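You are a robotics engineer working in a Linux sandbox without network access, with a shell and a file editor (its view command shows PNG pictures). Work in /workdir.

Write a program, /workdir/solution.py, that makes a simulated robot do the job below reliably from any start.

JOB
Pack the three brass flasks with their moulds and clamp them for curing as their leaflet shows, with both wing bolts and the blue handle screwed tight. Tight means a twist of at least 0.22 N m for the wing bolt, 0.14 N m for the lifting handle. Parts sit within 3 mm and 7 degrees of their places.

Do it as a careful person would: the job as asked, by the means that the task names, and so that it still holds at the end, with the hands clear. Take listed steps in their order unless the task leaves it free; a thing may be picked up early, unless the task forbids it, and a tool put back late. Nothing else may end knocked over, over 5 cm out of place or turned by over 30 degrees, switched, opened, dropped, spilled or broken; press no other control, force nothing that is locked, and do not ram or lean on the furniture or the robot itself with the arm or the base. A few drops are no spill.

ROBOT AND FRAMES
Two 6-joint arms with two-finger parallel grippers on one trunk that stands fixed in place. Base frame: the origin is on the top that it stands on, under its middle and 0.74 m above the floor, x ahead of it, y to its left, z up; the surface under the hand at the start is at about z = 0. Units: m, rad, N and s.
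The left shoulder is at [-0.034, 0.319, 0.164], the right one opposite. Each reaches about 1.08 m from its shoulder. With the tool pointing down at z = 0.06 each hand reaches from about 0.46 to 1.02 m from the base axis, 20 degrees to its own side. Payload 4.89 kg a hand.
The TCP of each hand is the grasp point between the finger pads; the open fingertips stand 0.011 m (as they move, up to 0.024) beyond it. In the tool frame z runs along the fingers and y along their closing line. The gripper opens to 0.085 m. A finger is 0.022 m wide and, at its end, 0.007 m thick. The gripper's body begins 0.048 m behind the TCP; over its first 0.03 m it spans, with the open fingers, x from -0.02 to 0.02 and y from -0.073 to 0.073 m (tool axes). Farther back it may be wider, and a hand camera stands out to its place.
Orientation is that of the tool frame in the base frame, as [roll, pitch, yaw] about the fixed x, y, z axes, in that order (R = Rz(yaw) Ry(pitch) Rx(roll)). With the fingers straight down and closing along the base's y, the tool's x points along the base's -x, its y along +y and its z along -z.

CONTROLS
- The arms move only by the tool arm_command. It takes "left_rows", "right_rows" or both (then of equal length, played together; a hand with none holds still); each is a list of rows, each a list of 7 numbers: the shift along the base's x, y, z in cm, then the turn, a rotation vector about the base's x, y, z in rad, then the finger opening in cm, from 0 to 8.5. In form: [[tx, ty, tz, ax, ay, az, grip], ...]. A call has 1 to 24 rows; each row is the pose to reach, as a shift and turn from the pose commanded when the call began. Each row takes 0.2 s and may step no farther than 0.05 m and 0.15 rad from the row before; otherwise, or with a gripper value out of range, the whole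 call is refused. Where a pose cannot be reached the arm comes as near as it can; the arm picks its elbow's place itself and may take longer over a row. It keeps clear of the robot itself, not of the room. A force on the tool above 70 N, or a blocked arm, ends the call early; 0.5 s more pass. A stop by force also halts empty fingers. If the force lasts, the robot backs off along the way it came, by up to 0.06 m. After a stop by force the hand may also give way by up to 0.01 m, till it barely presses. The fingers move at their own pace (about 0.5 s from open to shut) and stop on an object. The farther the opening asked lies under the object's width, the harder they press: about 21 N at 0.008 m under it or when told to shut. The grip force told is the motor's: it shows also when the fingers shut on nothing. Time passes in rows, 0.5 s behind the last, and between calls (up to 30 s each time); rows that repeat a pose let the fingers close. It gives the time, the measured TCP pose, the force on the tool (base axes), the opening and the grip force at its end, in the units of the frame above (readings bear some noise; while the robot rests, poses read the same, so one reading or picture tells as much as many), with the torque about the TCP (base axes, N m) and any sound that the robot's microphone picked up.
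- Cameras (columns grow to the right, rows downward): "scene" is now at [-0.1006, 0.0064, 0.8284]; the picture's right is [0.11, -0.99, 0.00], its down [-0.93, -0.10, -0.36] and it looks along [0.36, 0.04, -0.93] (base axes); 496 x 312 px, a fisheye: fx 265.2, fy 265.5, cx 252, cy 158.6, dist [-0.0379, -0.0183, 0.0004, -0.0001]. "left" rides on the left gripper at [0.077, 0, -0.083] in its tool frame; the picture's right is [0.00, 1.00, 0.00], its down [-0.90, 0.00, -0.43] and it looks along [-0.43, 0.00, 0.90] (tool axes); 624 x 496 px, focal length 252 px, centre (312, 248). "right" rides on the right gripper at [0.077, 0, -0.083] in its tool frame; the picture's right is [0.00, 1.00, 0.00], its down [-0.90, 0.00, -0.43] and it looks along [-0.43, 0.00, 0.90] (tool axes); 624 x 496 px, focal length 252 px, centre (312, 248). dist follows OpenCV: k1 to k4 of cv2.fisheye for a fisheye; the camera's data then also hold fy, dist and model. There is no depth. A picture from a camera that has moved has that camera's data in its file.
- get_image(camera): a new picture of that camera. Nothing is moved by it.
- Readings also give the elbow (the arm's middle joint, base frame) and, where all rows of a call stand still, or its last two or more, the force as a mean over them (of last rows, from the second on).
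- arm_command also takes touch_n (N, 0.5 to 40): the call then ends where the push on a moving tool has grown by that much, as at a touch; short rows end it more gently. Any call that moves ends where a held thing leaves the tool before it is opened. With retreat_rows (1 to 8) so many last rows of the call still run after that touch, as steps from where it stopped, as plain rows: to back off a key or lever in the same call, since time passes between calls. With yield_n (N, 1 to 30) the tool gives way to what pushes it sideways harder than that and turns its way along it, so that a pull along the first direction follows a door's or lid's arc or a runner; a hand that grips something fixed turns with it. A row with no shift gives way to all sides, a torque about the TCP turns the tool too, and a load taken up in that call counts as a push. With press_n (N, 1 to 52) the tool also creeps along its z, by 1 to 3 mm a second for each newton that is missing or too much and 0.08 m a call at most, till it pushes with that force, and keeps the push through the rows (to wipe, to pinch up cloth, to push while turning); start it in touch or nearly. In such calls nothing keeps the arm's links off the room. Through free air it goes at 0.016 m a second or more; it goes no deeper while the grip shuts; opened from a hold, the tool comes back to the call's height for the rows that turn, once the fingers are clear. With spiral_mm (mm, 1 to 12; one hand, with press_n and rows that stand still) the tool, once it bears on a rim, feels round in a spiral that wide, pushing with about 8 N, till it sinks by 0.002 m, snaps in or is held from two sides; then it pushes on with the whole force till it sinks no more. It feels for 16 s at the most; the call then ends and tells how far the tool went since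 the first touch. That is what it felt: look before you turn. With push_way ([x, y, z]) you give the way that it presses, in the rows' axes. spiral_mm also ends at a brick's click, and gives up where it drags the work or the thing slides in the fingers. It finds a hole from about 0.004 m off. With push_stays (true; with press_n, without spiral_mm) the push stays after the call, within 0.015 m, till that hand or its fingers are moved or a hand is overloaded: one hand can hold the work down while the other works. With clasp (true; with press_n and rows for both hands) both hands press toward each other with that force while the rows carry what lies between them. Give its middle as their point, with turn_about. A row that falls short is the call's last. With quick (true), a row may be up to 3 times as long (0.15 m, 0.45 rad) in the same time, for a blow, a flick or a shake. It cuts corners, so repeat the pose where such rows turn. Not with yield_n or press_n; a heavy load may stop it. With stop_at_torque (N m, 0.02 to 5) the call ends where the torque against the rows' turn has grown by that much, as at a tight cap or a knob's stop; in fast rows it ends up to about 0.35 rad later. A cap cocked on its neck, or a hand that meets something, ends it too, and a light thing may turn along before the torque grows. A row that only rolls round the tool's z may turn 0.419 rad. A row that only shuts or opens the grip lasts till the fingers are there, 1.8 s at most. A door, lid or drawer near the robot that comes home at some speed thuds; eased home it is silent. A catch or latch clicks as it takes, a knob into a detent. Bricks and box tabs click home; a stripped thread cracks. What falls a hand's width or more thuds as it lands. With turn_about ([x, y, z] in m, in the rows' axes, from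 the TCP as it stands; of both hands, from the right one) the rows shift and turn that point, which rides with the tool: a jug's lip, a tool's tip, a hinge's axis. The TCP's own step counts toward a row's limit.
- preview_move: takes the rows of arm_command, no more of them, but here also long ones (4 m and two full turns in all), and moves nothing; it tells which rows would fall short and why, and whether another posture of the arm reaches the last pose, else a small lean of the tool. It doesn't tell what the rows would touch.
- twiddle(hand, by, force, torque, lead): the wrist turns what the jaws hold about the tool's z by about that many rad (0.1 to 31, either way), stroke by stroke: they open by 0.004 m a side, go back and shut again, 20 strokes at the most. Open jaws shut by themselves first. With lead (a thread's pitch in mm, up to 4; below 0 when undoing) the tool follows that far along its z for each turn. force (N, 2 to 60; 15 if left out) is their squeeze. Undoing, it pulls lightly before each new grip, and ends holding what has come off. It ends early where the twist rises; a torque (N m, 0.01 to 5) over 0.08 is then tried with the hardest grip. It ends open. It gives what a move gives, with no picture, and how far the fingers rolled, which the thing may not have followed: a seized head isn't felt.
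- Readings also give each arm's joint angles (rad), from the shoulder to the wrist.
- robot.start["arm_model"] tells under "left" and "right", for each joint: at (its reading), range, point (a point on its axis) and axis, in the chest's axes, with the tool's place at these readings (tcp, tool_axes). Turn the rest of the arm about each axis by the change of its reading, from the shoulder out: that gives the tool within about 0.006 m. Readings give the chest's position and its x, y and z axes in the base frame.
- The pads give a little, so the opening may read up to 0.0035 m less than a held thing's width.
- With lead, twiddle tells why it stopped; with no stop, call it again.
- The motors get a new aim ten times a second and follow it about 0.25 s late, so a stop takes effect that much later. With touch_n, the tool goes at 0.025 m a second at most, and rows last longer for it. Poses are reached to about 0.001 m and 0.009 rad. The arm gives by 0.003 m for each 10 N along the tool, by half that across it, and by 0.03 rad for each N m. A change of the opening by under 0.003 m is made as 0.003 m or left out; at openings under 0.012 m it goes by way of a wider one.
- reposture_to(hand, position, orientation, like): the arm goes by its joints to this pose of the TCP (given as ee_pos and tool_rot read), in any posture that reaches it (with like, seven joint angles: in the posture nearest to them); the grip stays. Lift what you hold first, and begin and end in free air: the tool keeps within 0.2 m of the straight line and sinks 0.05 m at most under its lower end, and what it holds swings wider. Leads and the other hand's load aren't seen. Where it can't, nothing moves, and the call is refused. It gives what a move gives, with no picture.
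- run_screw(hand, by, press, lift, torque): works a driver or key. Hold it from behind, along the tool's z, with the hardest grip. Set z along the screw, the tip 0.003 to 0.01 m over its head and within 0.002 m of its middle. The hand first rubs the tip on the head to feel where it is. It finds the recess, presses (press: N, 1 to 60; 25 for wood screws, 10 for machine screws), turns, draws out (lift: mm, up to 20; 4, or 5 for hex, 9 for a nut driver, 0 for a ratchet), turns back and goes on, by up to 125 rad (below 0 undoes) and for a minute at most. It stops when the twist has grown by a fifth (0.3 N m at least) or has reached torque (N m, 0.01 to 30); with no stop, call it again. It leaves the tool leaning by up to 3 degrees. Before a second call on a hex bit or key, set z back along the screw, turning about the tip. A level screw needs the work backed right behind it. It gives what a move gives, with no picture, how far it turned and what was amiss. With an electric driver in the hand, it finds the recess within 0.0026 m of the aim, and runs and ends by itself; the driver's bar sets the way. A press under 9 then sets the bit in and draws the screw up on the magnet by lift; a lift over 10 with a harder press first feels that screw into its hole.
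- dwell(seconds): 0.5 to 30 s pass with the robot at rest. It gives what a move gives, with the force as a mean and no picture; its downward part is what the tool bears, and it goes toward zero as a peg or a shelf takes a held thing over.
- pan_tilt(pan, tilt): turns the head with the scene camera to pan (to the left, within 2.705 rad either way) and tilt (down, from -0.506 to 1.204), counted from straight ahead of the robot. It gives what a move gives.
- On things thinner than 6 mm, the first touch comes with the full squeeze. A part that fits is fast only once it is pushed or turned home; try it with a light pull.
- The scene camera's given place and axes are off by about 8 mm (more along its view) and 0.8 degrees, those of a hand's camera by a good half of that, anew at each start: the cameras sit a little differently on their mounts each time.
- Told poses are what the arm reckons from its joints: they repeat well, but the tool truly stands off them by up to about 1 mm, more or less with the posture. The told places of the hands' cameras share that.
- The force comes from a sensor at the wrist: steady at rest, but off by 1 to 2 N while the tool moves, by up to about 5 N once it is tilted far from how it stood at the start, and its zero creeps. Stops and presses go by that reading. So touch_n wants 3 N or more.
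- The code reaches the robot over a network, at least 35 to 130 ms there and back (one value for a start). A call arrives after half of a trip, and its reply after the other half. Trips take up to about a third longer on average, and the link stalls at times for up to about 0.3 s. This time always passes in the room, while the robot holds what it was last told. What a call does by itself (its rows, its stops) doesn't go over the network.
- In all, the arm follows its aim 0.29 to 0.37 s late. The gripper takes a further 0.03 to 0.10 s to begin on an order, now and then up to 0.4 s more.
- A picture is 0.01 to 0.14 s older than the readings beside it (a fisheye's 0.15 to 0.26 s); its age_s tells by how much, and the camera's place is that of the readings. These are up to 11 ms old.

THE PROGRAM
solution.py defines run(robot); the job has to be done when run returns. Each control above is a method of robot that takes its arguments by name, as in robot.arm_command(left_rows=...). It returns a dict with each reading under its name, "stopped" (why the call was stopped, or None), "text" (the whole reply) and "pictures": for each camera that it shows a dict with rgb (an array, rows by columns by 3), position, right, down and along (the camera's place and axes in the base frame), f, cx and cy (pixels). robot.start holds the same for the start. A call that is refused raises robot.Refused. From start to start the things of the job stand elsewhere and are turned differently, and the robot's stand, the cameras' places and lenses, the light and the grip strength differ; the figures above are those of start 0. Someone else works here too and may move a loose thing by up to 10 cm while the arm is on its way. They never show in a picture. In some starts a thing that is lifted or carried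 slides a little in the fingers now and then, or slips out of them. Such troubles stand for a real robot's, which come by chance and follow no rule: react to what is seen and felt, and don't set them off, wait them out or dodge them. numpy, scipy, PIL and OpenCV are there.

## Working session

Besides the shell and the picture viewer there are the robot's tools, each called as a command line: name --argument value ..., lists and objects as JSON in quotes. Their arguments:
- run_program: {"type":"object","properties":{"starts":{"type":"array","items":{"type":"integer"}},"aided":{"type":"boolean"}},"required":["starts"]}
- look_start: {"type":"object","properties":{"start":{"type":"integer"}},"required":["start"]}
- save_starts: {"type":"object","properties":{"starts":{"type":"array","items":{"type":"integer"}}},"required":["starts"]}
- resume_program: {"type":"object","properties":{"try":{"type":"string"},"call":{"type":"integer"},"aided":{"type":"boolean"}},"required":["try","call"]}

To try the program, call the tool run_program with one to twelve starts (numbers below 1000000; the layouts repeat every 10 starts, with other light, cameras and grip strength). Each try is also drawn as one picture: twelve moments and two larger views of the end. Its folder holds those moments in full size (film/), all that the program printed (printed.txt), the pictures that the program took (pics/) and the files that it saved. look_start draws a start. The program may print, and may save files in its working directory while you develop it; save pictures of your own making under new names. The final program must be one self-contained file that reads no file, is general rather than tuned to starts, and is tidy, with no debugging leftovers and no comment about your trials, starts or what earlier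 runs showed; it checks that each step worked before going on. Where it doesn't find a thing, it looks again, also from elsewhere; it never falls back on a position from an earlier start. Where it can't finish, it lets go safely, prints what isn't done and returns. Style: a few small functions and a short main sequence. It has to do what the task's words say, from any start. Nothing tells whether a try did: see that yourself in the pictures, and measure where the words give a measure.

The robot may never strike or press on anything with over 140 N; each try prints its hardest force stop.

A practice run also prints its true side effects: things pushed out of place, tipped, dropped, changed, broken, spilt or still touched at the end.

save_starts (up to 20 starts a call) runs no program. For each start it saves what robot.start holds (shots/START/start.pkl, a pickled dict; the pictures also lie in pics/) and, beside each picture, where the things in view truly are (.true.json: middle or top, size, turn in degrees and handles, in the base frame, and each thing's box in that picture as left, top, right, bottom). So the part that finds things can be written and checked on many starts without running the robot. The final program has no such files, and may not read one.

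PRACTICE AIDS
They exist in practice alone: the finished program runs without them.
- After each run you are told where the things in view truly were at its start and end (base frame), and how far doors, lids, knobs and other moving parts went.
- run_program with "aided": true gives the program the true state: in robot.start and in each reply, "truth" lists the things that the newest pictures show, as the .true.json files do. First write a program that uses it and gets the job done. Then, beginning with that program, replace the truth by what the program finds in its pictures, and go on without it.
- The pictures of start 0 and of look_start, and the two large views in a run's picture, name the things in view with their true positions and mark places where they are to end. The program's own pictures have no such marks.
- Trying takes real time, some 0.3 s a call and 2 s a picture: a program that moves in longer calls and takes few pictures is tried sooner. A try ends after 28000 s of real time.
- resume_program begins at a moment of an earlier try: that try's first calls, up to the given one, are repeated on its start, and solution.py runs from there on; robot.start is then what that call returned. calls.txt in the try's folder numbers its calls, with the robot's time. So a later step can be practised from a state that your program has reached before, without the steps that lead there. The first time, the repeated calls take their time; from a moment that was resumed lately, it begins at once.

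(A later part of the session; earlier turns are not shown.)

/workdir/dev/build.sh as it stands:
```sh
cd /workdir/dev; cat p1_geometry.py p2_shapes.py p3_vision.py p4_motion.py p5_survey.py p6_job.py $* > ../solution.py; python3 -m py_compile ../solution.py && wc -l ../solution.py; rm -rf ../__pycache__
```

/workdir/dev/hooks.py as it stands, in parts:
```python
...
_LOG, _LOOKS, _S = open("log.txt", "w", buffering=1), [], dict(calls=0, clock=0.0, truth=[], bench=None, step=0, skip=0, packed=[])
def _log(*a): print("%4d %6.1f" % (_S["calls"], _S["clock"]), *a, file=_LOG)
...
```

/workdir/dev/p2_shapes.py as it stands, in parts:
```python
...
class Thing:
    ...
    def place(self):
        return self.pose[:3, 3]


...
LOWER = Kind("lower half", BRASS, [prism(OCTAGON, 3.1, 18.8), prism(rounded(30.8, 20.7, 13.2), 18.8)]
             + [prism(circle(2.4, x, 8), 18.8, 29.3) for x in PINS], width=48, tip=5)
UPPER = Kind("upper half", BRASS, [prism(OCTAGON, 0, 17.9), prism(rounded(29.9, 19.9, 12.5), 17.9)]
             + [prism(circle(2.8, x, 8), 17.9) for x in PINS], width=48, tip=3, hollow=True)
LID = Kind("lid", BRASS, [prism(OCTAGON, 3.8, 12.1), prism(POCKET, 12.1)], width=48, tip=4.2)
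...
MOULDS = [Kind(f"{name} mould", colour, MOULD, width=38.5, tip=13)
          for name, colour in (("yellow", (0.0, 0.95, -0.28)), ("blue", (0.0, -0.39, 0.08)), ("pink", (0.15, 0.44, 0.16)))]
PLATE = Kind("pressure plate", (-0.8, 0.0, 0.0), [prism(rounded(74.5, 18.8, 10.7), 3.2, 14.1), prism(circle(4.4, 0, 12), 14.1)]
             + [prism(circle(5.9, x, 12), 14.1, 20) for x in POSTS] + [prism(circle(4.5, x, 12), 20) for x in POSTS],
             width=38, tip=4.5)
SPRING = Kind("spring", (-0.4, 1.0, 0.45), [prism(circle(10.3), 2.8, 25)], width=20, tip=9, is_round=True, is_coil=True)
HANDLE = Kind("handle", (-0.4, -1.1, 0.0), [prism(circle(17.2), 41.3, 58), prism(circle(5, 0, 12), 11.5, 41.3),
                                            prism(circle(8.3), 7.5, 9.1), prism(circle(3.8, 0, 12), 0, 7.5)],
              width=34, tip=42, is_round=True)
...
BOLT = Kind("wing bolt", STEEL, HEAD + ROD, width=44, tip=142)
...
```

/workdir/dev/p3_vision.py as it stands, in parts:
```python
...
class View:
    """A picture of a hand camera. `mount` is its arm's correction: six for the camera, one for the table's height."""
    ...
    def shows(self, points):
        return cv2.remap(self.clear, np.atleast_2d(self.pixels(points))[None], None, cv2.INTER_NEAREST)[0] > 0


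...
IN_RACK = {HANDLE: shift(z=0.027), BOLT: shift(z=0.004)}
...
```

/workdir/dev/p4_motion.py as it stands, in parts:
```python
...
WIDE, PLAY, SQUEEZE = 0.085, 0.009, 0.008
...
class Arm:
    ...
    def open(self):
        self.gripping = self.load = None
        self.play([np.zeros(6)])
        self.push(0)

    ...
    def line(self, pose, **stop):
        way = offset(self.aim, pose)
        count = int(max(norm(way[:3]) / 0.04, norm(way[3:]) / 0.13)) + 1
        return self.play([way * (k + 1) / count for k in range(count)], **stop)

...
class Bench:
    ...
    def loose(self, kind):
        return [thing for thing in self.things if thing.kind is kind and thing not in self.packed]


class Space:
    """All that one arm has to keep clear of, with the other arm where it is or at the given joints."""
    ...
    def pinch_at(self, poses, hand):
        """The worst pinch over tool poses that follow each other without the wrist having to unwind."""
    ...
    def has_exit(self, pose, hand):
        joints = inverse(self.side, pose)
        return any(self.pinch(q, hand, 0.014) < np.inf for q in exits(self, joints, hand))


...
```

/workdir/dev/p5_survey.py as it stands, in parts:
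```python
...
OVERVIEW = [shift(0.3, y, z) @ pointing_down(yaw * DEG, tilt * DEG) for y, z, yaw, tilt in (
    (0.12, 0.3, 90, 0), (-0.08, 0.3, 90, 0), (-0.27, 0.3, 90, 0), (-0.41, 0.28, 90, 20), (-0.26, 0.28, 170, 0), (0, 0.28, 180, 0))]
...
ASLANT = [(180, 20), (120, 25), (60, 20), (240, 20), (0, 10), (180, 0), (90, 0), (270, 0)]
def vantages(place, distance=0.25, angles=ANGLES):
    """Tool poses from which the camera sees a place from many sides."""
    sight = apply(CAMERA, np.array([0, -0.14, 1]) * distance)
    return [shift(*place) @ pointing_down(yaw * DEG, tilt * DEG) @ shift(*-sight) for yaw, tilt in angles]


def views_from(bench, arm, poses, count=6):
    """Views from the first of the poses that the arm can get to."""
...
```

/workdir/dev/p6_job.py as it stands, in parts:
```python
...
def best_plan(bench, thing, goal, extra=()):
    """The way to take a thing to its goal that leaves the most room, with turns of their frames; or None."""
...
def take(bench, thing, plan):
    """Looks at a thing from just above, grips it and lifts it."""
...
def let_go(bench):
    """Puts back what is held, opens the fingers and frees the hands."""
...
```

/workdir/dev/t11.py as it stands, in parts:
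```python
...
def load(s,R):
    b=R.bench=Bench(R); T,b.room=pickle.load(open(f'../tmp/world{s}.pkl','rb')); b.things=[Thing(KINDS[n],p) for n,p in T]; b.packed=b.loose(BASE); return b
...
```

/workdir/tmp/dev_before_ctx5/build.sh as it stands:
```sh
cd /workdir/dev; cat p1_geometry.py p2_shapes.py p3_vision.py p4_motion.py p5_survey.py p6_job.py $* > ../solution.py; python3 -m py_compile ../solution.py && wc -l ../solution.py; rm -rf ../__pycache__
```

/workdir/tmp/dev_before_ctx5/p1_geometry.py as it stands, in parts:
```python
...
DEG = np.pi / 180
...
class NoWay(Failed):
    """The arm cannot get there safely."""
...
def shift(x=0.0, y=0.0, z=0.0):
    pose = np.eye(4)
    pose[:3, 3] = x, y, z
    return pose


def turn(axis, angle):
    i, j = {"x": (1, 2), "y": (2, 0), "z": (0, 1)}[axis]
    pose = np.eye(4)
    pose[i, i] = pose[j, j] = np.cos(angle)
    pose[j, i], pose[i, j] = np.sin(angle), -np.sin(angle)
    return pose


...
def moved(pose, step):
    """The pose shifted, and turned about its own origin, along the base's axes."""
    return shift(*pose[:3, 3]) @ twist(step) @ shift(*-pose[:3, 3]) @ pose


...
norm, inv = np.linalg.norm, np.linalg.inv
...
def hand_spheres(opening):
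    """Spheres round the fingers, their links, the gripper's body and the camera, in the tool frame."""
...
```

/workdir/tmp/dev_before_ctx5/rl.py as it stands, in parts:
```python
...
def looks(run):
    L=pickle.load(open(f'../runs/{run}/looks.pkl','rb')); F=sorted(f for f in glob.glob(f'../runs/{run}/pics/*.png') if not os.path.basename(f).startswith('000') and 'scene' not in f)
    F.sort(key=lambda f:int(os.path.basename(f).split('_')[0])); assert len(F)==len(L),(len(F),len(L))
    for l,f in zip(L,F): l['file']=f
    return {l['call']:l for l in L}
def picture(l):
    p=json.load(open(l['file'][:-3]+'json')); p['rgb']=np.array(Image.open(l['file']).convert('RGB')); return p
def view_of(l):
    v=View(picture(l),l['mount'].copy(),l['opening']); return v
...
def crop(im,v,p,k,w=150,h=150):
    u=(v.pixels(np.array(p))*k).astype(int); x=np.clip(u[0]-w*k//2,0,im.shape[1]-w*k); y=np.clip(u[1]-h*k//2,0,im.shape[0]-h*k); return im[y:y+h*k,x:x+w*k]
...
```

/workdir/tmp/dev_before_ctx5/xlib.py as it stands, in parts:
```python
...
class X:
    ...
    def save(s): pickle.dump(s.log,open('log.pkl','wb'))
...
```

```bash
cd /workdir/runs; for s in 14 22 29 25; do echo "=== $s"; grep -B2 -A0 "play failed" 031_start$s/log.txt | cut -c1-210; done; for s in 24 26; do echo "=== $s"; grep -A24 "== pressure plate" 031_start$s/log.txt | cut -c1-200 | head -22; done
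```

```text
=== 14
  63  133.9 refit 0.5 yellow mould+0 s 0.70 moved [ 0.  -0.3 -0.2] err [-0.4 -0.1  0. ] yaw 0.0 tilt 0
  67  140.9    ! left stopped in row 5 (left hand): the held thing left the tool; the commanded pose is now the measured one [] [-0.4, 0.6, -0.4]
  67  140.9    play failed: the yellow mould is not between the fingers miss [ 0.   0.3  0.5  0.2 -0.3 -0.4] F [-0.4  0.6 -0.4] at [438.6  28.4  91.5] q [0.56, 0.28, 1.95, 2.23, 1.58, -0.85] 
--
  89  182.8 refit 0.5 yellow mould+0 s 0.71 moved [-0.1 -0.8 -0.3] err [ 0.1 -0.7  0. ] yaw 0.1 tilt 0
  93  189.9    ! left stopped in row 5 (left hand): the held thing left the tool; the commanded pose is now the measured one [] [0.1, 0.3, -0.6]
  93  189.9    play failed: the yellow mould is not between the fingers miss [-0.1  0.  -0.1  0.  -0.1 -0.1] F [ 0.1  0.3 -0.6] at [438.9  28.2  90.9] q [0.56, 0.28, 1.95, 2.23, 1.57, -0.89] 
--
 544 1018.4 take wing bolt left cost 5.4 tilt 24 aside 0 w 0.0439 g 0.1
 545 1019.5    ! left stopped in row 1 (left hand): the held thing left the tool; the commanded pose is now the measured one ['heard: thud'] [0.8, -0.1, -0.9]
 545 1019.5    play failed: the wing bolt is not between the fingers miss [ 215.3 -233.3 -138.     0.    -1.1   38. ] F [ 0.8 -0.1 -0.9] at [ 471.9 -448.8  224.8] q [1.0, 1.07, 0.4, 1.9, 1.62, 0.06] 
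=== 22
 225  374.4 refit 0.5 spring+0 s 0.96 moved [-0.3 -0.1 -0.8] err [ 1.4  0.9 -0.5] yaw -38.4 tilt 0
 229  380.8    ! left stopped in row 5 (left hand): the held thing left the tool; the commanded pose is now the measured one [] [0.4, -0.2, -1.3]
 229  380.8    play failed: the spring is not between the fingers miss [-0.  -0.1 -0.8  0.  -0.2 -0.1] F [ 0.4 -0.2 -1.3] at [414.4 -87.   87.6] q [0.74, 0.44, 1.74, 2.17, 1.57, -1.38] 
=== 29
 116  210.3 take blue mould left cost 0.0 tilt -0 aside 0 w 0.0384 g 43.7
 117  212.0    ! left stopped in row 4 (left hand): the held thing left the tool; the commanded pose is now the measured one [] [0.2, 0.3, 0.1]
 117  212.0    play failed: the blue mould is not between the fingers miss [128.6 170.9 -39.6   0.4  -0.   -0.9] F [0.2 0.3 0.1] at [391.4  17.4 112.3] q [0.62, 0.2, 1.98, 2.18, 1.58, 2.01] 
=== 25
 204  353.6 take lid left cost 0.3 tilt -0 aside 0 w 0.0481 g 28.9
 205  355.5    ! left stopped in row 5 (left hand): the held thing left the tool; the commanded pose is now the measured one [] [-0.3, 0.7, 0.2]
 205  355.5    play failed: the lid is not between the fingers miss [  33.5 -144.4  -38.9   -0.3   -0.4   14.2] F [-0.3  0.7  0.2] at [ 299.1 -305.   172.9] q [1.08, 0.68, 1.11, 1.79, 1.57, -0.18] 
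=== 24
 274  553.7 == pressure plate
 277  557.6 refit 0.5 pressure plate+0 s 0.68 moved [ 0.1 -0.4  0.2] err [ 0.1 -0.8  0. ] yaw -0.3 tilt 0
 281  564.3 take pressure plate left cost 0.1 tilt -0 aside 0 w 0.0381 g 25.5
 284  568.2 sight_load pressure plate s 0.59/0.62 slid [ 0.3  0.1 -0.  -0.  -0. ] (free [ 0.3 -0.4  0. ]) err [ 0.4 -0.1  0.2] yaw 0.2 tilt 0
 284  568.2 refit 0.3 base+12 s 0.67 moved [-0.3 -0.   0. ] err [ 0.1 -0.4  0.2] yaw 0.0 tilt 0
 286  573.4 set_down left True miss [ 0.1  0.1  0.8  0.2 -0.1  0.1] F [ 0.   0.2 -2. ]
 289  576.0 refit 0.3 base+12 s 0.58 moved [-0.  -5.1  0.8] err [ 0.  -5.5  0.2] yaw 0.8 tilt 0
 289  576.0 refit 0.4 pressure plate+0 s 0.70 moved [-0.1  0.   0.2] err [ 0.1 -0.3 -0.8] yaw 0.2 tilt 0
 289  576.0 insert pressure plate on seat [-0.1  5.1 -0.6] on base [  0.1   5.2 179.4]
 289  576.0 == recover
 309  605.9 refit 0.3 base+12 s 0.42 moved [-0.1  1.9  0.2] err [-0.  -0.4  0.2] yaw 0.0 tilt 0
 309  605.9 recognise 9 views, missing ['handle']
 317  624.2 recognise 13 views, missing ['handle']
 325  644.1 recognise 17 views, missing ['handle']
 341  685.2 recognise 21 views, missing []
 341  685.2 recover [('handl', [446.0, -409.0, 27.0], 0), ('press', [258.0, -157.0, 142.0], 1)]
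 341  685.2 == spring
 346  709.2 refit 0.5 spring+0 s 0.94 moved [ 0.3 -0.2  0.5] err [ 0.7 -0.5 -0.5] yaw -40.1 tilt 0
 350  715.9 take spring left cost 1.0 tilt 8 aside 0 w 0.0207 g 24.9
 352  719.9 sight_spring spring s 0.70/0.71 slid [-0.  -0.1  0.  -0.  -0. ] err [ 0.7 -0.2 -0.3] yaw -40.0 tilt 1
 352  719.9 refit 0.3 pressure plate+0 s 0.51 moved [ 0.2 -0.4 -0.4] err [ 0.2 -0.4  0.7] yaw -0.5 tilt 0
 355  741.8    ! left  ['the left tool went since the first touch: [0.0002, -0.0008, -0.0014]'] [1.1, 2.9, 5.5]
=== 26
 286  594.4 == pressure plate
 289  598.1 refit 0.5 pressure plate+0 s 0.72 moved [ 0.1 -0.2 -0. ] err [ 1.1  0.2 -0. ] yaw -0.4 tilt 0
 293  604.6 take pressure plate left cost 0.1 tilt -0 aside 0 w 0.0381 g 30.7
 296  608.3 sight_load pressure plate s 0.62/0.65 slid [ 0.  -0.3  0.   0.   0. ] (free [ 0.4  0.3 -0.8]) err [0.6 0.1 0.3] yaw -0.4 tilt 0
 296  608.3 refit 0.3 base+12 s 0.70 moved [-0.1 -0.  -0. ] err [ 0.6 -0.6  0.2] yaw 0.4 tilt 0
 298  613.4 set_down left True miss [ 0.6 -0.2  0.5  0.2  0.1 -0.3] F [ 0.1  0.5 -1.7]
 301  616.0 refit 0.3 base+12 s 0.65 moved [ 0.6 -3.8 -0.1] err [ 1.1 -4.4  0.2] yaw 0.2 tilt 0
 301  616.0 refit 0.4 pressure plate+0 s 0.76 moved [ 0.3 -0.2 -0.3] err [ 1.  -0.6 -0.8] yaw 0.1 tilt 0
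 301  616.0 insert pressure plate on seat [-0.2  3.7 -0.1] on base [ -0.2   3.8 179.9]
 301  616.0 == recover
 324  651.1 refit 0.3 base+12 s 0.52 moved [-0.3  0.9  0. ] err [ 0.2 -0.8  0.2] yaw 0.2 tilt 0
 324  651.1 recognise 9 views, missing []
 324  651.1 recover [('handl', [451.0, -558.0, 27.0], 0), ('press', [287.0, -361.0, 141.0], 0)]
 324  651.1 == spring
 326  659.4 refit 0.5 spring+0 s 0.97 moved [ 0.1 -0.5 -0.2] err [ 1.  -0.8 -0.5] yaw -19.9 tilt 0
 330  666.5 take spring left cost 0.8 tilt 8 aside 0 w 0.0195 g 23.0
 332  669.5 sight_spring spring s 0.88/0.88 slid [-0.1 -0.2 -0.  -0.   0. ] err [ 0.8 -0.4  0.1] yaw -21.3 tilt 0
 332  669.5 refit 0.3 pressure plate+0 s 0.75 moved [ 0.4  0.2 -0.1] err [ 1.4 -0.3 -0.1] yaw 0.1 tilt 0
 334  673.6 set_down left True miss [-0.1 -0.4 -0.3 -0.  -0.   0.1] F [-1.1  0.7  1.8]
 337  676.1 refit 0.3 pressure plate+0 s 0.78 moved [-0.2  0.   0. ] err [ 1.2 -0.3 -0.1] yaw 0.1 tilt 0
 337  676.1 refit 0.4 spring+0 s 0.96 moved [-0.3  0.3  0.9] err [ 0.6 -0.1  0.3] yaw -20.0 tilt 0
 337  676.1 insert spring on seat [ -0.1   0.2 -29.1] on base [ 11.4 -58.3 150.8]
```

```bash
cd /workdir/runs; grep -A62 "== pressure plate" 031_start14/log.txt | cut -c1-190 | head -62; grep -B6 "met something beside" 031_start25/log.txt | cut -c1-200 | head -9
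```

```text
 266  467.6 == pressure plate
 269  471.4 refit 0.5 pressure plate+0 s 0.74 moved [-0.2  0.2 -0.1] err [-0.9  0.2 -0. ] yaw -0.3 tilt 0
 273  478.5 take pressure plate left cost 0.1 tilt -0 aside 0 w 0.0381 g 40.2
 276  482.4 sight_load pressure plate s 0.67/0.69 slid [ 0.2  0.1  0.   0.1 -0. ] (free [ 0.3 -0.  -0.4]) err [-0.2  0.6 -0.9] yaw 0.3 tilt 0
 276  482.4 refit 0.3 base+12 s 0.73 moved [ 0.2 -0.3 -0.2] err [-0.5  0.1  0.2] yaw -0.2 tilt 0
 278  487.5 set_down left True miss [ 0.7  0.1  0.4 -0.1  0.1  0. ] F [ 0.6 -0.7 -3.1]
 281  490.1 refit 0.3 base+12 s 0.66 moved [ 0.1 -0.6 -0.2] err [-0.4 -0.4  0.2] yaw -0.4 tilt 0
 281  490.1 refit 0.4 pressure plate+0 s 0.75 moved [0.3 0.  0.1] err [-0.1  0.  -0.8] yaw -0.2 tilt 0
 281  490.1 insert pressure plate on seat [0.2 0.6 0.3] on base [   0.2    0.4 -179.8]
 281  490.1 == spring
 283  493.0 refit 0.5 spring+0 s 0.94 moved [-0.  -0.1  1.3] err [-0.3 -0.  -0.5] yaw 6.6 tilt 0
 287  499.5 take spring left cost 0.0 tilt -0 aside 0 w 0.0207 g 31.7
 289  502.5 sight_spring spring s 0.72/0.69 slid [ 0.2  0.2 -0.   0.   0. ] err [-0.1  0.3 -0.3] yaw 7.1 tilt 0
 289  502.5 refit 0.3 pressure plate+0 s 0.74 moved [-0.2 -0.2  0. ] err [-0.3 -0.2 -0.8] yaw -0.2 tilt 0
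 292  524.0    ! left  ['the left tool went since the first touch: [0.0005, -0.0004, -0.0001]'] [0.3, 3.4, 7.0]
 292  524.0 set_down left True miss [ 0.1 -0.  -0.5  0.1 -0.1 -1. ] F [0.3 3.4 7. ]
 295  527.0 refit    0.3 FAILED the pressure plate is not where it should be
 295  527.0 insert  spring  FAILED the pressure plate is not where it should be
 295  527.0 == recover
 315  557.1 refit 0.3 pressure plate+0 s 0.38 moved [ 2.3 -0.6 -1. ] err [-2.1 -0.  -0.8] yaw 3.4 tilt 0
 315  557.1 recognise 9 views, missing []
 315  557.1 recover [('handl', [446.0, -410.0, 27.0], 0)]
 315  557.1 == spring
 318  567.6 refit 0.5 spring+0 s 0.94 moved [ 0.6  0.1 -0.6] err [-0.1  0.2 -0.5] yaw -42.0 tilt 0
 322  574.0 take spring left cost 1.8 tilt 8 aside 0 w 0.0207 g 33.1
 324  577.9 sight_spring spring s 0.81/0.80 slid [-0.1 -0.1  0.  -0.  -0. ] err [-0.3  1.1 -0.8] yaw -41.7 tilt 0
 324  577.9 refit 0.3 pressure plate+0 s 0.63 moved [ 2.1  0.9 -3.6] err [-0.   0.9 -0.8] yaw -0.2 tilt 0
 327  598.1    ! left  ['the left tool went since the first touch: [-0.0012, 0.0001, -0.0001]'] [1.9, -1.5, 5.7]
 327  598.1 set_down left False miss [-0.8 -0.3 25.2 -0.3 -0.2 -0.9] F [ 1.9 -1.5  5.7]
 330  600.4 sight_spring spring s 0.76/0.75 slid [-0.1 -0.1  0.  -0.  -0. ] err [-0.5  1.4 -1.4] yaw -41.7 tilt 1
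 330  600.4 refit 0.3 pressure plate+0 s 0.60 moved [-0.1  0.3 -0. ] err [-0.2  1.1 -0.8] yaw -0.2 tilt 0
 333  620.6    ! left  ['the left tool went since the first touch: [-0.001, 0.0, 0.0]'] [0.2, -1.8, 3.7]
 333  620.6 set_down left False miss [-1.4  0.2 24.9 -0.1 -0.  -0.4] F [ 0.2 -1.8  3.7]
 336  622.9 sight_spring spring s 0.71/0.70 slid [-0.1 -0.   0.  -0.  -0. ] err [ 0.1  1.5 -1.1] yaw -41.8 tilt 0
 336  622.9 refit 0.3 pressure plate+0 s 0.58 moved [-0.1 -0.3  0.2] err [-0.2  0.8 -0.8] yaw -0.0 tilt 0
 339  643.0    ! left  ['the left tool went since the first touch: [-0.0008, -0.0002, 0.0]'] [0.6, -1.9, 3.7]
 339  643.0 set_down left False miss [-1.1  0.  25.  -0.1  0.2  0.1] F [ 0.6 -1.9  3.7]
 342  645.3 sight_spring spring s 0.66/0.68 slid [-0.1 -0.   0.  -0.  -0. ] err [ 0.3  1.4 -1.5] yaw -41.5 tilt 0
 342  645.3 refit 0.3 pressure plate+0 s 0.61 moved [ 0.1 -0.   0.1] err [-0.1  0.8 -0.8] yaw 0.0 tilt 0
 345  665.4    ! left  ['the left tool went since the first touch: [-0.0012, 0.0001, 0.0]'] [1.5, -1.4, 5.2]
 345  665.4 set_down left False miss [-0.6  0.6 24.5 -0.1 -0.3 -0.1] F [ 1.5 -1.4  5.2]
 348  667.7 sight_spring spring s 0.69/0.65 slid [-0.1  0.   0.  -0.  -0. ] err [-0.1  1.5 -1.5] yaw -41.6 tilt 0
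 348  667.7 refit 0.3 pressure plate+0 s 0.59 moved [ 0.1 -0.2  0.1] err [-0.   0.6 -0.8] yaw 0.1 tilt 0
 351  688.0    ! left  ['the left tool went since the first touch: [-0.0008, -0.0002, -0.0001]'] [0.1, -1.7, 3.6]
 351  688.0 set_down left False miss [-1.4 -0.3 25.  -0.   0.3 -0.6] F [ 0.1 -1.7  3.6]
 354  690.3 sight_spring spring s 0.65/0.63 slid [-0.1 -0.   0.  -0.  -0. ] err [ 0.5  1.5 -2.1] yaw -41.1 tilt 0
 354  690.3 refit 0.3 pressure plate+0 s 0.57 moved [-0.2 -0.1  0. ] err [-0.2  1.5 -0.8] yaw 0.2 tilt 0
 357  710.4    ! left  ['the left tool went since the first touch: [-0.0014, 0.0002, 0.0]'] [0.8, -1.6, 3.4]
 357  710.4 set_down left False miss [-1.2  0.6 24.6 -0.1 -0.3  0.1] F [ 0.8 -1.6  3.4]
 358  711.3 insert  spring  FAILED the spring does not go into its place
 358  711.3 == recover
 362  721.3 put_back left 
 383  754.0 refit 0.3 pressure plate+0 s 0.65 moved [ 0.3 -0.5  0.3] err [-0.2  0.6 -0.8] yaw -0.2 tilt 0
 383  754.0 recognise 9 views, missing ['handle']
 391  770.0 recognise 13 views, missing []
 391  770.0 recover [('handl', [446.0, -410.0, 27.0], 0), ('sprin', [256.0, -217.0, 155.0], 0)]
 391  770.0 == spring
 394  783.2 refit 0.5 spring+0 s 0.93 moved [ 0.5  0.1 -0.8] err [-0.3  0.9 -0.5] yaw -41.0 tilt 0
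 398  789.7 take spring left cost 1.4 tilt 8 aside 0 w 0.0207 g 32.7
 400  793.1 sight_spring spring s 0.61/0.67 slid [-0.8  0.1 -0.   0.   0. ] err [-0.4  1.  -1.2] yaw -41.2 tilt 0
 400  793.1 refit 0.3 pressure plate+1 s 0.77 moved [-0.2  0.9  0.1] err [-0.4  1.4 -0.8] yaw -0.2 tilt 0
 402  797.0 set_down left True miss [ 0.2  0.4 -0.4  0.1  0.  -0. ] F [ 0.6 -1.   1.1]
 265  460.9 set_down left True miss [ 0.4 -0.2 -0.5 -0.2 -0.1 -0. ] F [-0.1  0.5  1.2]
 268  463.5 refit 0.3 pressure plate+0 s 0.74 moved [ 0.1 -0.  -0. ] err [ 0.1  0.5 -0.8] yaw -0.4 tilt 0
 268  463.5 refit 0.4 spring+0 s 0.85 moved [ 0.4 -0.9  1.5] err [ 0.5 -0.5 -0.3] yaw -3.9 tilt 0
 268  463.5 insert spring on seat [ 0.2 -0.8  1.5] on base [-4.3 58.7  1.6]
 268  463.5 == spring
 270  466.9 refit 0.5 spring+0 s 0.92 moved [ 0.  -0.5  1.6] err [ 0.4  0.2 -0.5] yaw 11.6 tilt 0
 272  470.7 take  spring  FAILED the fingers met something beside the spring
 272  470.7 insert  spring  FAILED the fingers met something beside the spring
```

```bash
cd /workdir/dev; cat > t55.py <<'EOF'
from t49 import *
ims=[]
for run,key,p in (('031_start14','bolt',[.415,-.348,.041]),('031_start22','spring',[.403,-.066,.01]),('031_start29','mould',[.473,.078,.019]),('026_start19','bolt',None),('022_start8','mould',None)):
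    try: L=looks(run)
    except Exception as e: print(run,e); continue
    T=[x for l in L.values() for x in l['truth'] if key in x['name'] and x['tilt']>20]
    if not T: continue
    print(run,T[-1]); p=np.array(T[-1]['centre'])
    ls=[l for l in L.values() if any(key in x['name'] and x['tilt']>20 and norm(x['centre']-p)<.004 for x in l['truth'])]
    ls.sort(key=lambda l:norm(l['tool'][:3,3]-p)); got=[]
    for l in ls:
        v=View(picture(l),l['mount'].copy(),l['opening'])
        if v.shows(p)[0] and all(norm(l['tool'][:3,3]-g)>.06 for g in got) and len(got)<4:
            got.append(l['tool'][:3,3]); ims.append(crop(cv2.resize(picture(l)['rgb'],None,fx=2,fy=2,interpolation=cv2.INTER_CUBIC),v,p,2,170,140))
    ims+=[ims[0]*0]*(4-len(got))
save(ims,cols=4)
EOF
python3 t55.py; cd ../runs; grep -c "first touch" 031*/log.txt | tr '\n' ' '; grep -h -A1 "first touch" 031_start2[1-9]/log.txt 031_start1[89]/log.txt | grep -v "^--" | cut -c1-150 | head -30
```

```text
031_start22 {'name': 'clamp spring', 'centre': [0.403, -0.066, 0.01], 'size': [0.021, 0.021, 0.026], 'yaw': -156.0, 'tilt': 90, 'foot_top_z': [-0.004, 0.023]}
031_start29 {'name': 'bridge mould', 'centre': [0.473, 0.078, 0.019], 'size': [0.058, 0.038, 0.027], 'yaw': -65.0, 'tilt': 90, 'foot_top_z': [0.0, 0.038]}
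022_start8 {'name': 'bridge mould', 'centre': [0.34, -0.003, 0.013], 'size': [0.058, 0.038, 0.027], 'yaw': -98.0, 'tilt': 161, 'foot_top_z': [-0.007, 0.033]}
031_start14/log.txt:7 031_start18/log.txt:0 031_start19/log.txt:0 031_start21/log.txt:0 031_start22/log.txt:1 031_start23/log.txt:1 031_start24/log.txt:2 031_start25/log.txt:1 031_start26/log.txt:1 031_start27/log.txt:2 031_start28/log.txt:2 031_start29/log.txt:0  261  450.3    ! left  ['the left tool went since the first touch: [0.0005, -0.0003, -0.0012]'] [-1.7, 1.0, 6.0]
 261  450.3 set_down left True miss [ 0.8 -0.9 -1.3 -0.3  0.   0.7] F [-1.7  1.   6. ]
 271  526.2    ! left stopped in row 2 (left hand): it sank and bears again, or is held from two sides; the commanded pose is now the measured one ['t
 271  526.2 set_down left True miss [-0.1 -0.2 -0.2  0.1 -0.1  0.1] F [-1.2  0.   0.9]
 355  741.8    ! left  ['the left tool went since the first touch: [0.0002, -0.0008, -0.0014]'] [1.1, 2.9, 5.5]
 355  741.8 set_down left True miss [ 0.3 -1.2 -4.5  0.2 -0.   1. ] F [1.1 2.9 5.5]
 369  779.2    ! left  ['the left tool went since the first touch: [0.0005, -0.0011, -0.0002]'] [1.0, 3.5, 7.1]
 369  779.2 set_down left False miss [ 0.6 -0.8  3.   0.2 -0.  -0.4] F [1.  3.5 7.1]
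 308  534.2    ! left stopped in row 2 (left hand): it sank and bears again, or is held from two sides; the commanded pose is now the measured one ['t
 308  534.2 set_down left True miss [ 0.8 -1.4 -0.2 -0.1 -0.1  0.2] F [0.  1.4 0.6]
 348  696.0    ! left stopped in row 2 (left hand): it sank and bears again, or is held from two sides; the commanded pose is now the measured one ['t
 348  696.0 set_down left True miss [ 0.  -0.1 -1.2  0.2 -0.1  0.2] F [-0.2  1.   1.3]
 260  485.2    ! left stopped in row 2 (left hand): it sank and bears again, or is held from two sides; the commanded pose is now the measured one ['t
 260  485.2 set_down left True miss [-0.1  0.   0.1  0.  -0.2  0.3] F [-0.4 -0.1  0.7]
 275  509.2    ! left stopped in row 2 (left hand): it sank and bears again, or is held from two sides; the commanded pose is now the measured one ['t
 275  509.2 set_down left True miss [ 0.1 -0.2 -0.8  0.1  0.2 -0.2] F [-0.3 -0.2  0.3]
 237  420.9    ! left  ['the left tool went since the first touch: [-0.0003, -0.0002, -0.0003]'] [1.5, 0.7, 4.7]
 237  420.9 set_down left True miss [-0.3 -0.2 -1.   0.1 -0.2 -1.1] F [1.5 0.7 4.7]
 253  447.3    ! left stopped in row 2 (left hand): it sank and bears again, or is held from two sides; the commanded pose is now the measured one ['t
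 253  447.3 set_down left True miss [-0.4 -0.4 -1.1 -0.1 -0.2  0.4] F [-0.1  0.5  1.4]
```

View /workdir/tmp/v.png

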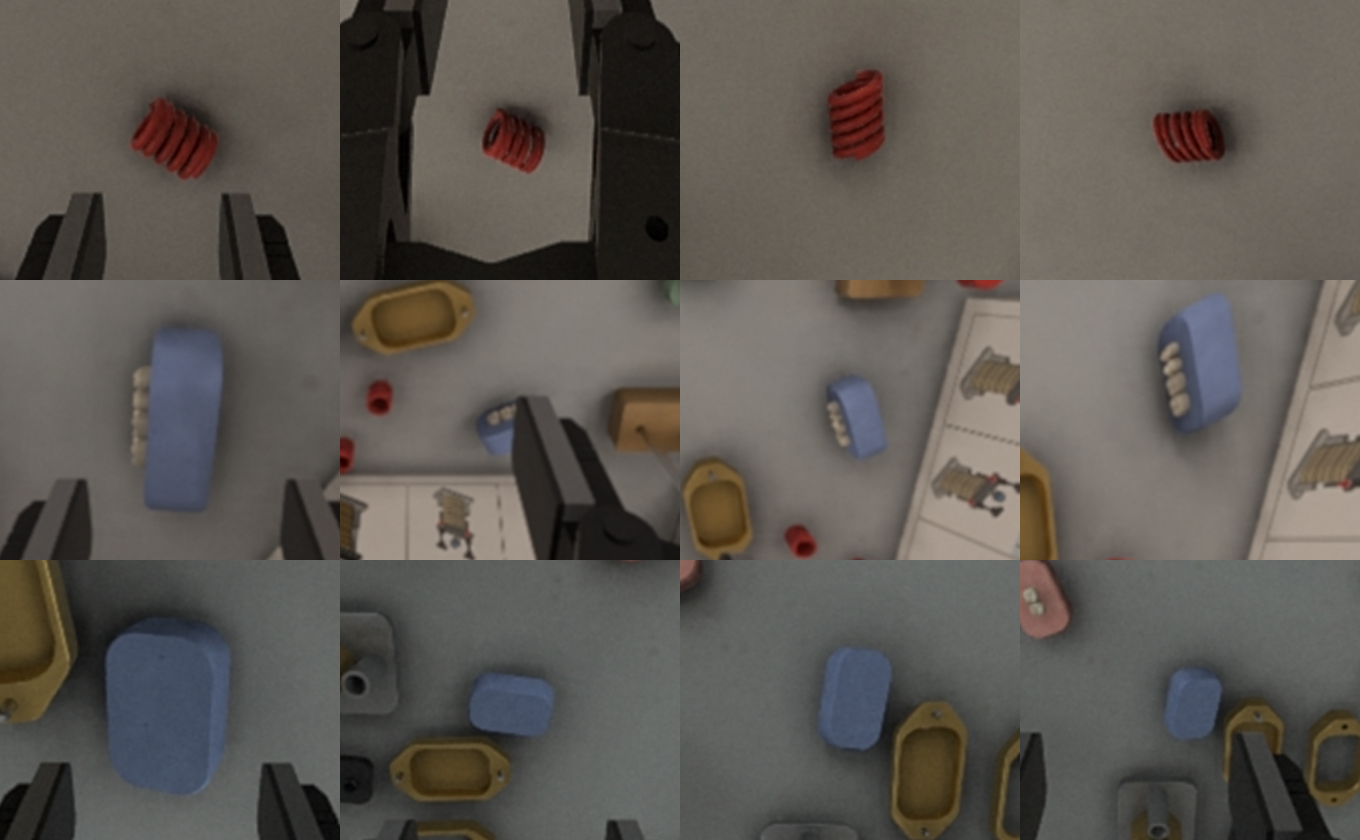

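```bash
cd /workdir/dev; cat > t56.py <<'EOF'
from t49 import *
ims=[]
for run,p in (('031_start14',[.415,-.348,.041]),('028_start18',[.489,-.202,.01]),('026_start19',None)):
    L=looks(run); ks=sorted(L); got=[]
    if p is None: p=[.4,-.2,0]
    for c in ks[::-1]:
        l=L[c]; v=view_of(l)
        if v.shows(np.array(p))[0] and all(norm(l['tool'][:3,3]-g)>.1 for g in got) and len(got)<3 and norm(l['tool'][:3,3]-p)<.35:
            got.append(l['tool'][:3,3]); ims.append(crop(cv2.resize(picture(l)['rgb'],None,fx=2,fy=2,interpolation=cv2.INTER_CUBIC),v,p,2,260,200))
    ims+=[ims[0]*0]*(3-len(got))
save(ims,cols=3)
EOF
python3 t56.py; grep -n "thud\|left the tool" ../runs/026_start19/log.txt | cut -c1-200;  grep -A3 "wing bolt is not between" ../runs/026_start19/log.txt | head -5 | cut -c1-220
```

```text
(no output)
```

View /workdir/tmp/v.png

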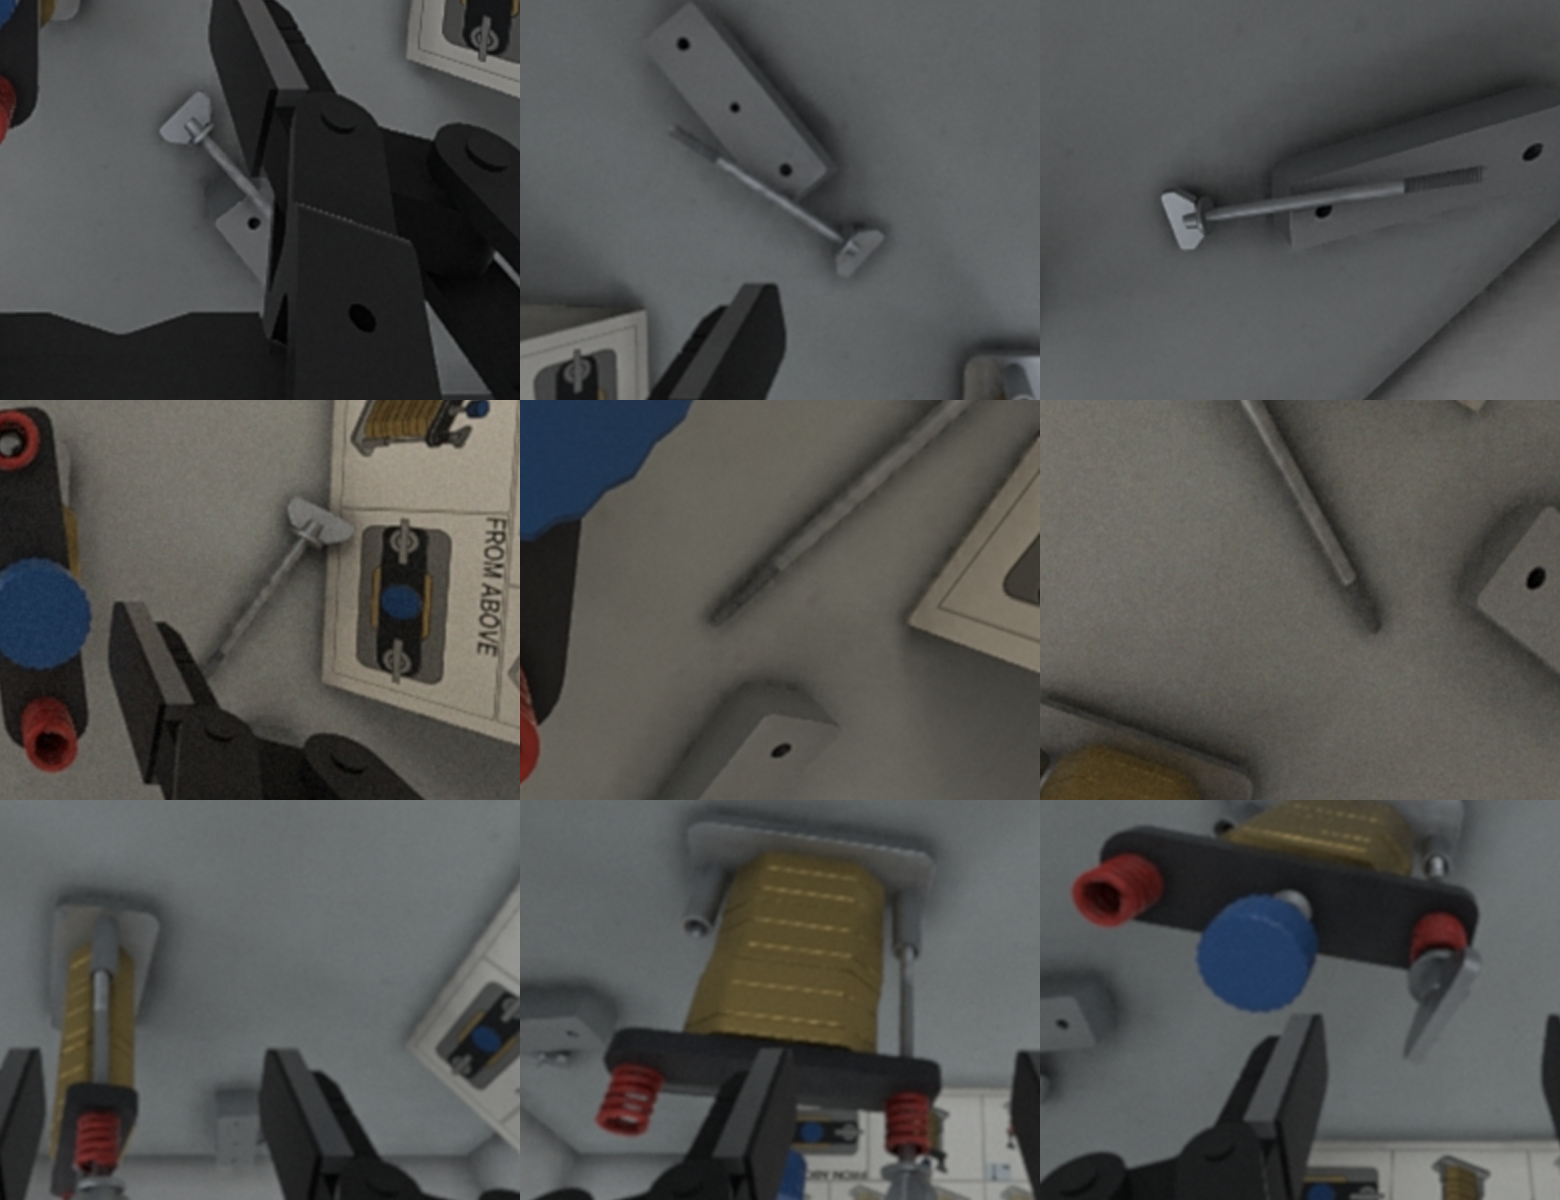

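```bash
cd /workdir/dev; cat > x2.py <<'EOF'
_KEY = {"lower half": "lower", "upper half": "upper", "pressure plate": "plate", "wing bolt": "bolt"}
def _drop(b, thing, rng, wild):
    goal = b.packed[0].pose @ shift(z=.06)
    plan = best_plan(b, thing, goal)
    if not plan: raise NoWay("no plan")
    take(b, thing, plan); arm = plan.arm
    for _ in range(200):
        way = np.r_[(goal[:2, 3] - arm.aim[:2, 3]) * rng.uniform(0, .45) + rng.normal(0, .015, 2), rng.uniform(.0, .05), rng.normal(0, wild, 2), rng.normal(0, .3)]
        if Space(b, arm).pinch_at([moved(arm.aim, way * s) for s in (.25, .5, .75, 1)], arm.hand) < np.inf and Space(b, arm).has_exit(moved(arm.aim, way), hand_spheres(WIDE)): break
    else: way = np.zeros(6)
    arm.line(moved(arm.aim, way)); at = (arm.aim @ arm.load.pose)
    arm.opening = min(arm.opening + .02, WIDE); arm.open(); arm.line(shift(z=.03) @ arm.aim); arm.opening = WIDE
    return at
def persist(b):
    rng = np.random.default_rng(int(abs(b.left.mount[0]) * 1e7)); cases = []
    m = rng.permutation(3)
    for kind in (MOULDS[m[0]], LID, LOWER, SPRING, MOULDS[m[1]], UPPER, HANDLE, BOLT, PLATE, LID, BOLT):
        try:
            things = b.loose(kind); thing = things[rng.integers(len(things))]
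            at = _drop(b, thing, rng, .15 if kind in (BOLT, SPRING, HANDLE) else .5)
            key = _KEY.get(kind.name, kind.name.split()[-1]); first = len(_LOOKS)
            views_from(b, b.left, vantages(np.r_[at[:2, 3], .01], .3), 1)
            def new():
                T = [t for l in _LOOKS[first:] for t in l["truth"] if key in t["name"] and "base" not in t["name"] and "rack" not in t["name"]]
                T = [t for t in T if all(norm(np.array(t["centre"][:2]) - o.place[:2]) > .008 for o in b.things if o.kind.name.split()[-1] == kind.name.split()[-1])]
                return min(T, key=lambda t: norm(t["centre"][:2] - at[:2, 3])) if T else None
            t = new()
            if t and t["tilt"] < 4 and kind not in IN_RACK:
                _log("DROP", kind.name, "upright", t); b.things.append(Thing(kind, shift(*t["centre"][:2]) @ turn("z", t["yaw"] * DEG))); continue
            far = len(_LOOKS); views_from(b, b.left, OVERVIEW); t = new()
            p = np.array(t["centre"]) if t else np.r_[at[:2, 3], .01]
            near = len(_LOOKS); views_from(b, b.left, vantages(p + rng.normal(0, .004, 3), .2, ASLANT), 4); t = new()
            _log("DROP", kind.name, t, "from", at[:3, 3] * 1000)
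            cases.append(dict(kind=kind.name, truth=t, far=[l["call"] for l in _LOOKS[far:near]], near=[l["call"] for l in _LOOKS[near:]], at=at)); _pk.dump(cases, open("cases.pkl", "wb"))
            if t:
                ghost = copy.copy(LOWER if kind not in (SPRING, HANDLE) else SPRING); ghost.name = "ghost " + kind.name
                b.things.append(Thing(ghost, shift(*t["centre"][:2], max(0, t["foot_top_z"][1] - .03)) @ turn("z", t["yaw"] * DEG)))
        except Failed as e:
            _log("skip", kind.name, e); let_go(b)
EOF
bash build.sh hooks.py x2.py
```

```text
1600 ../solution.py
```

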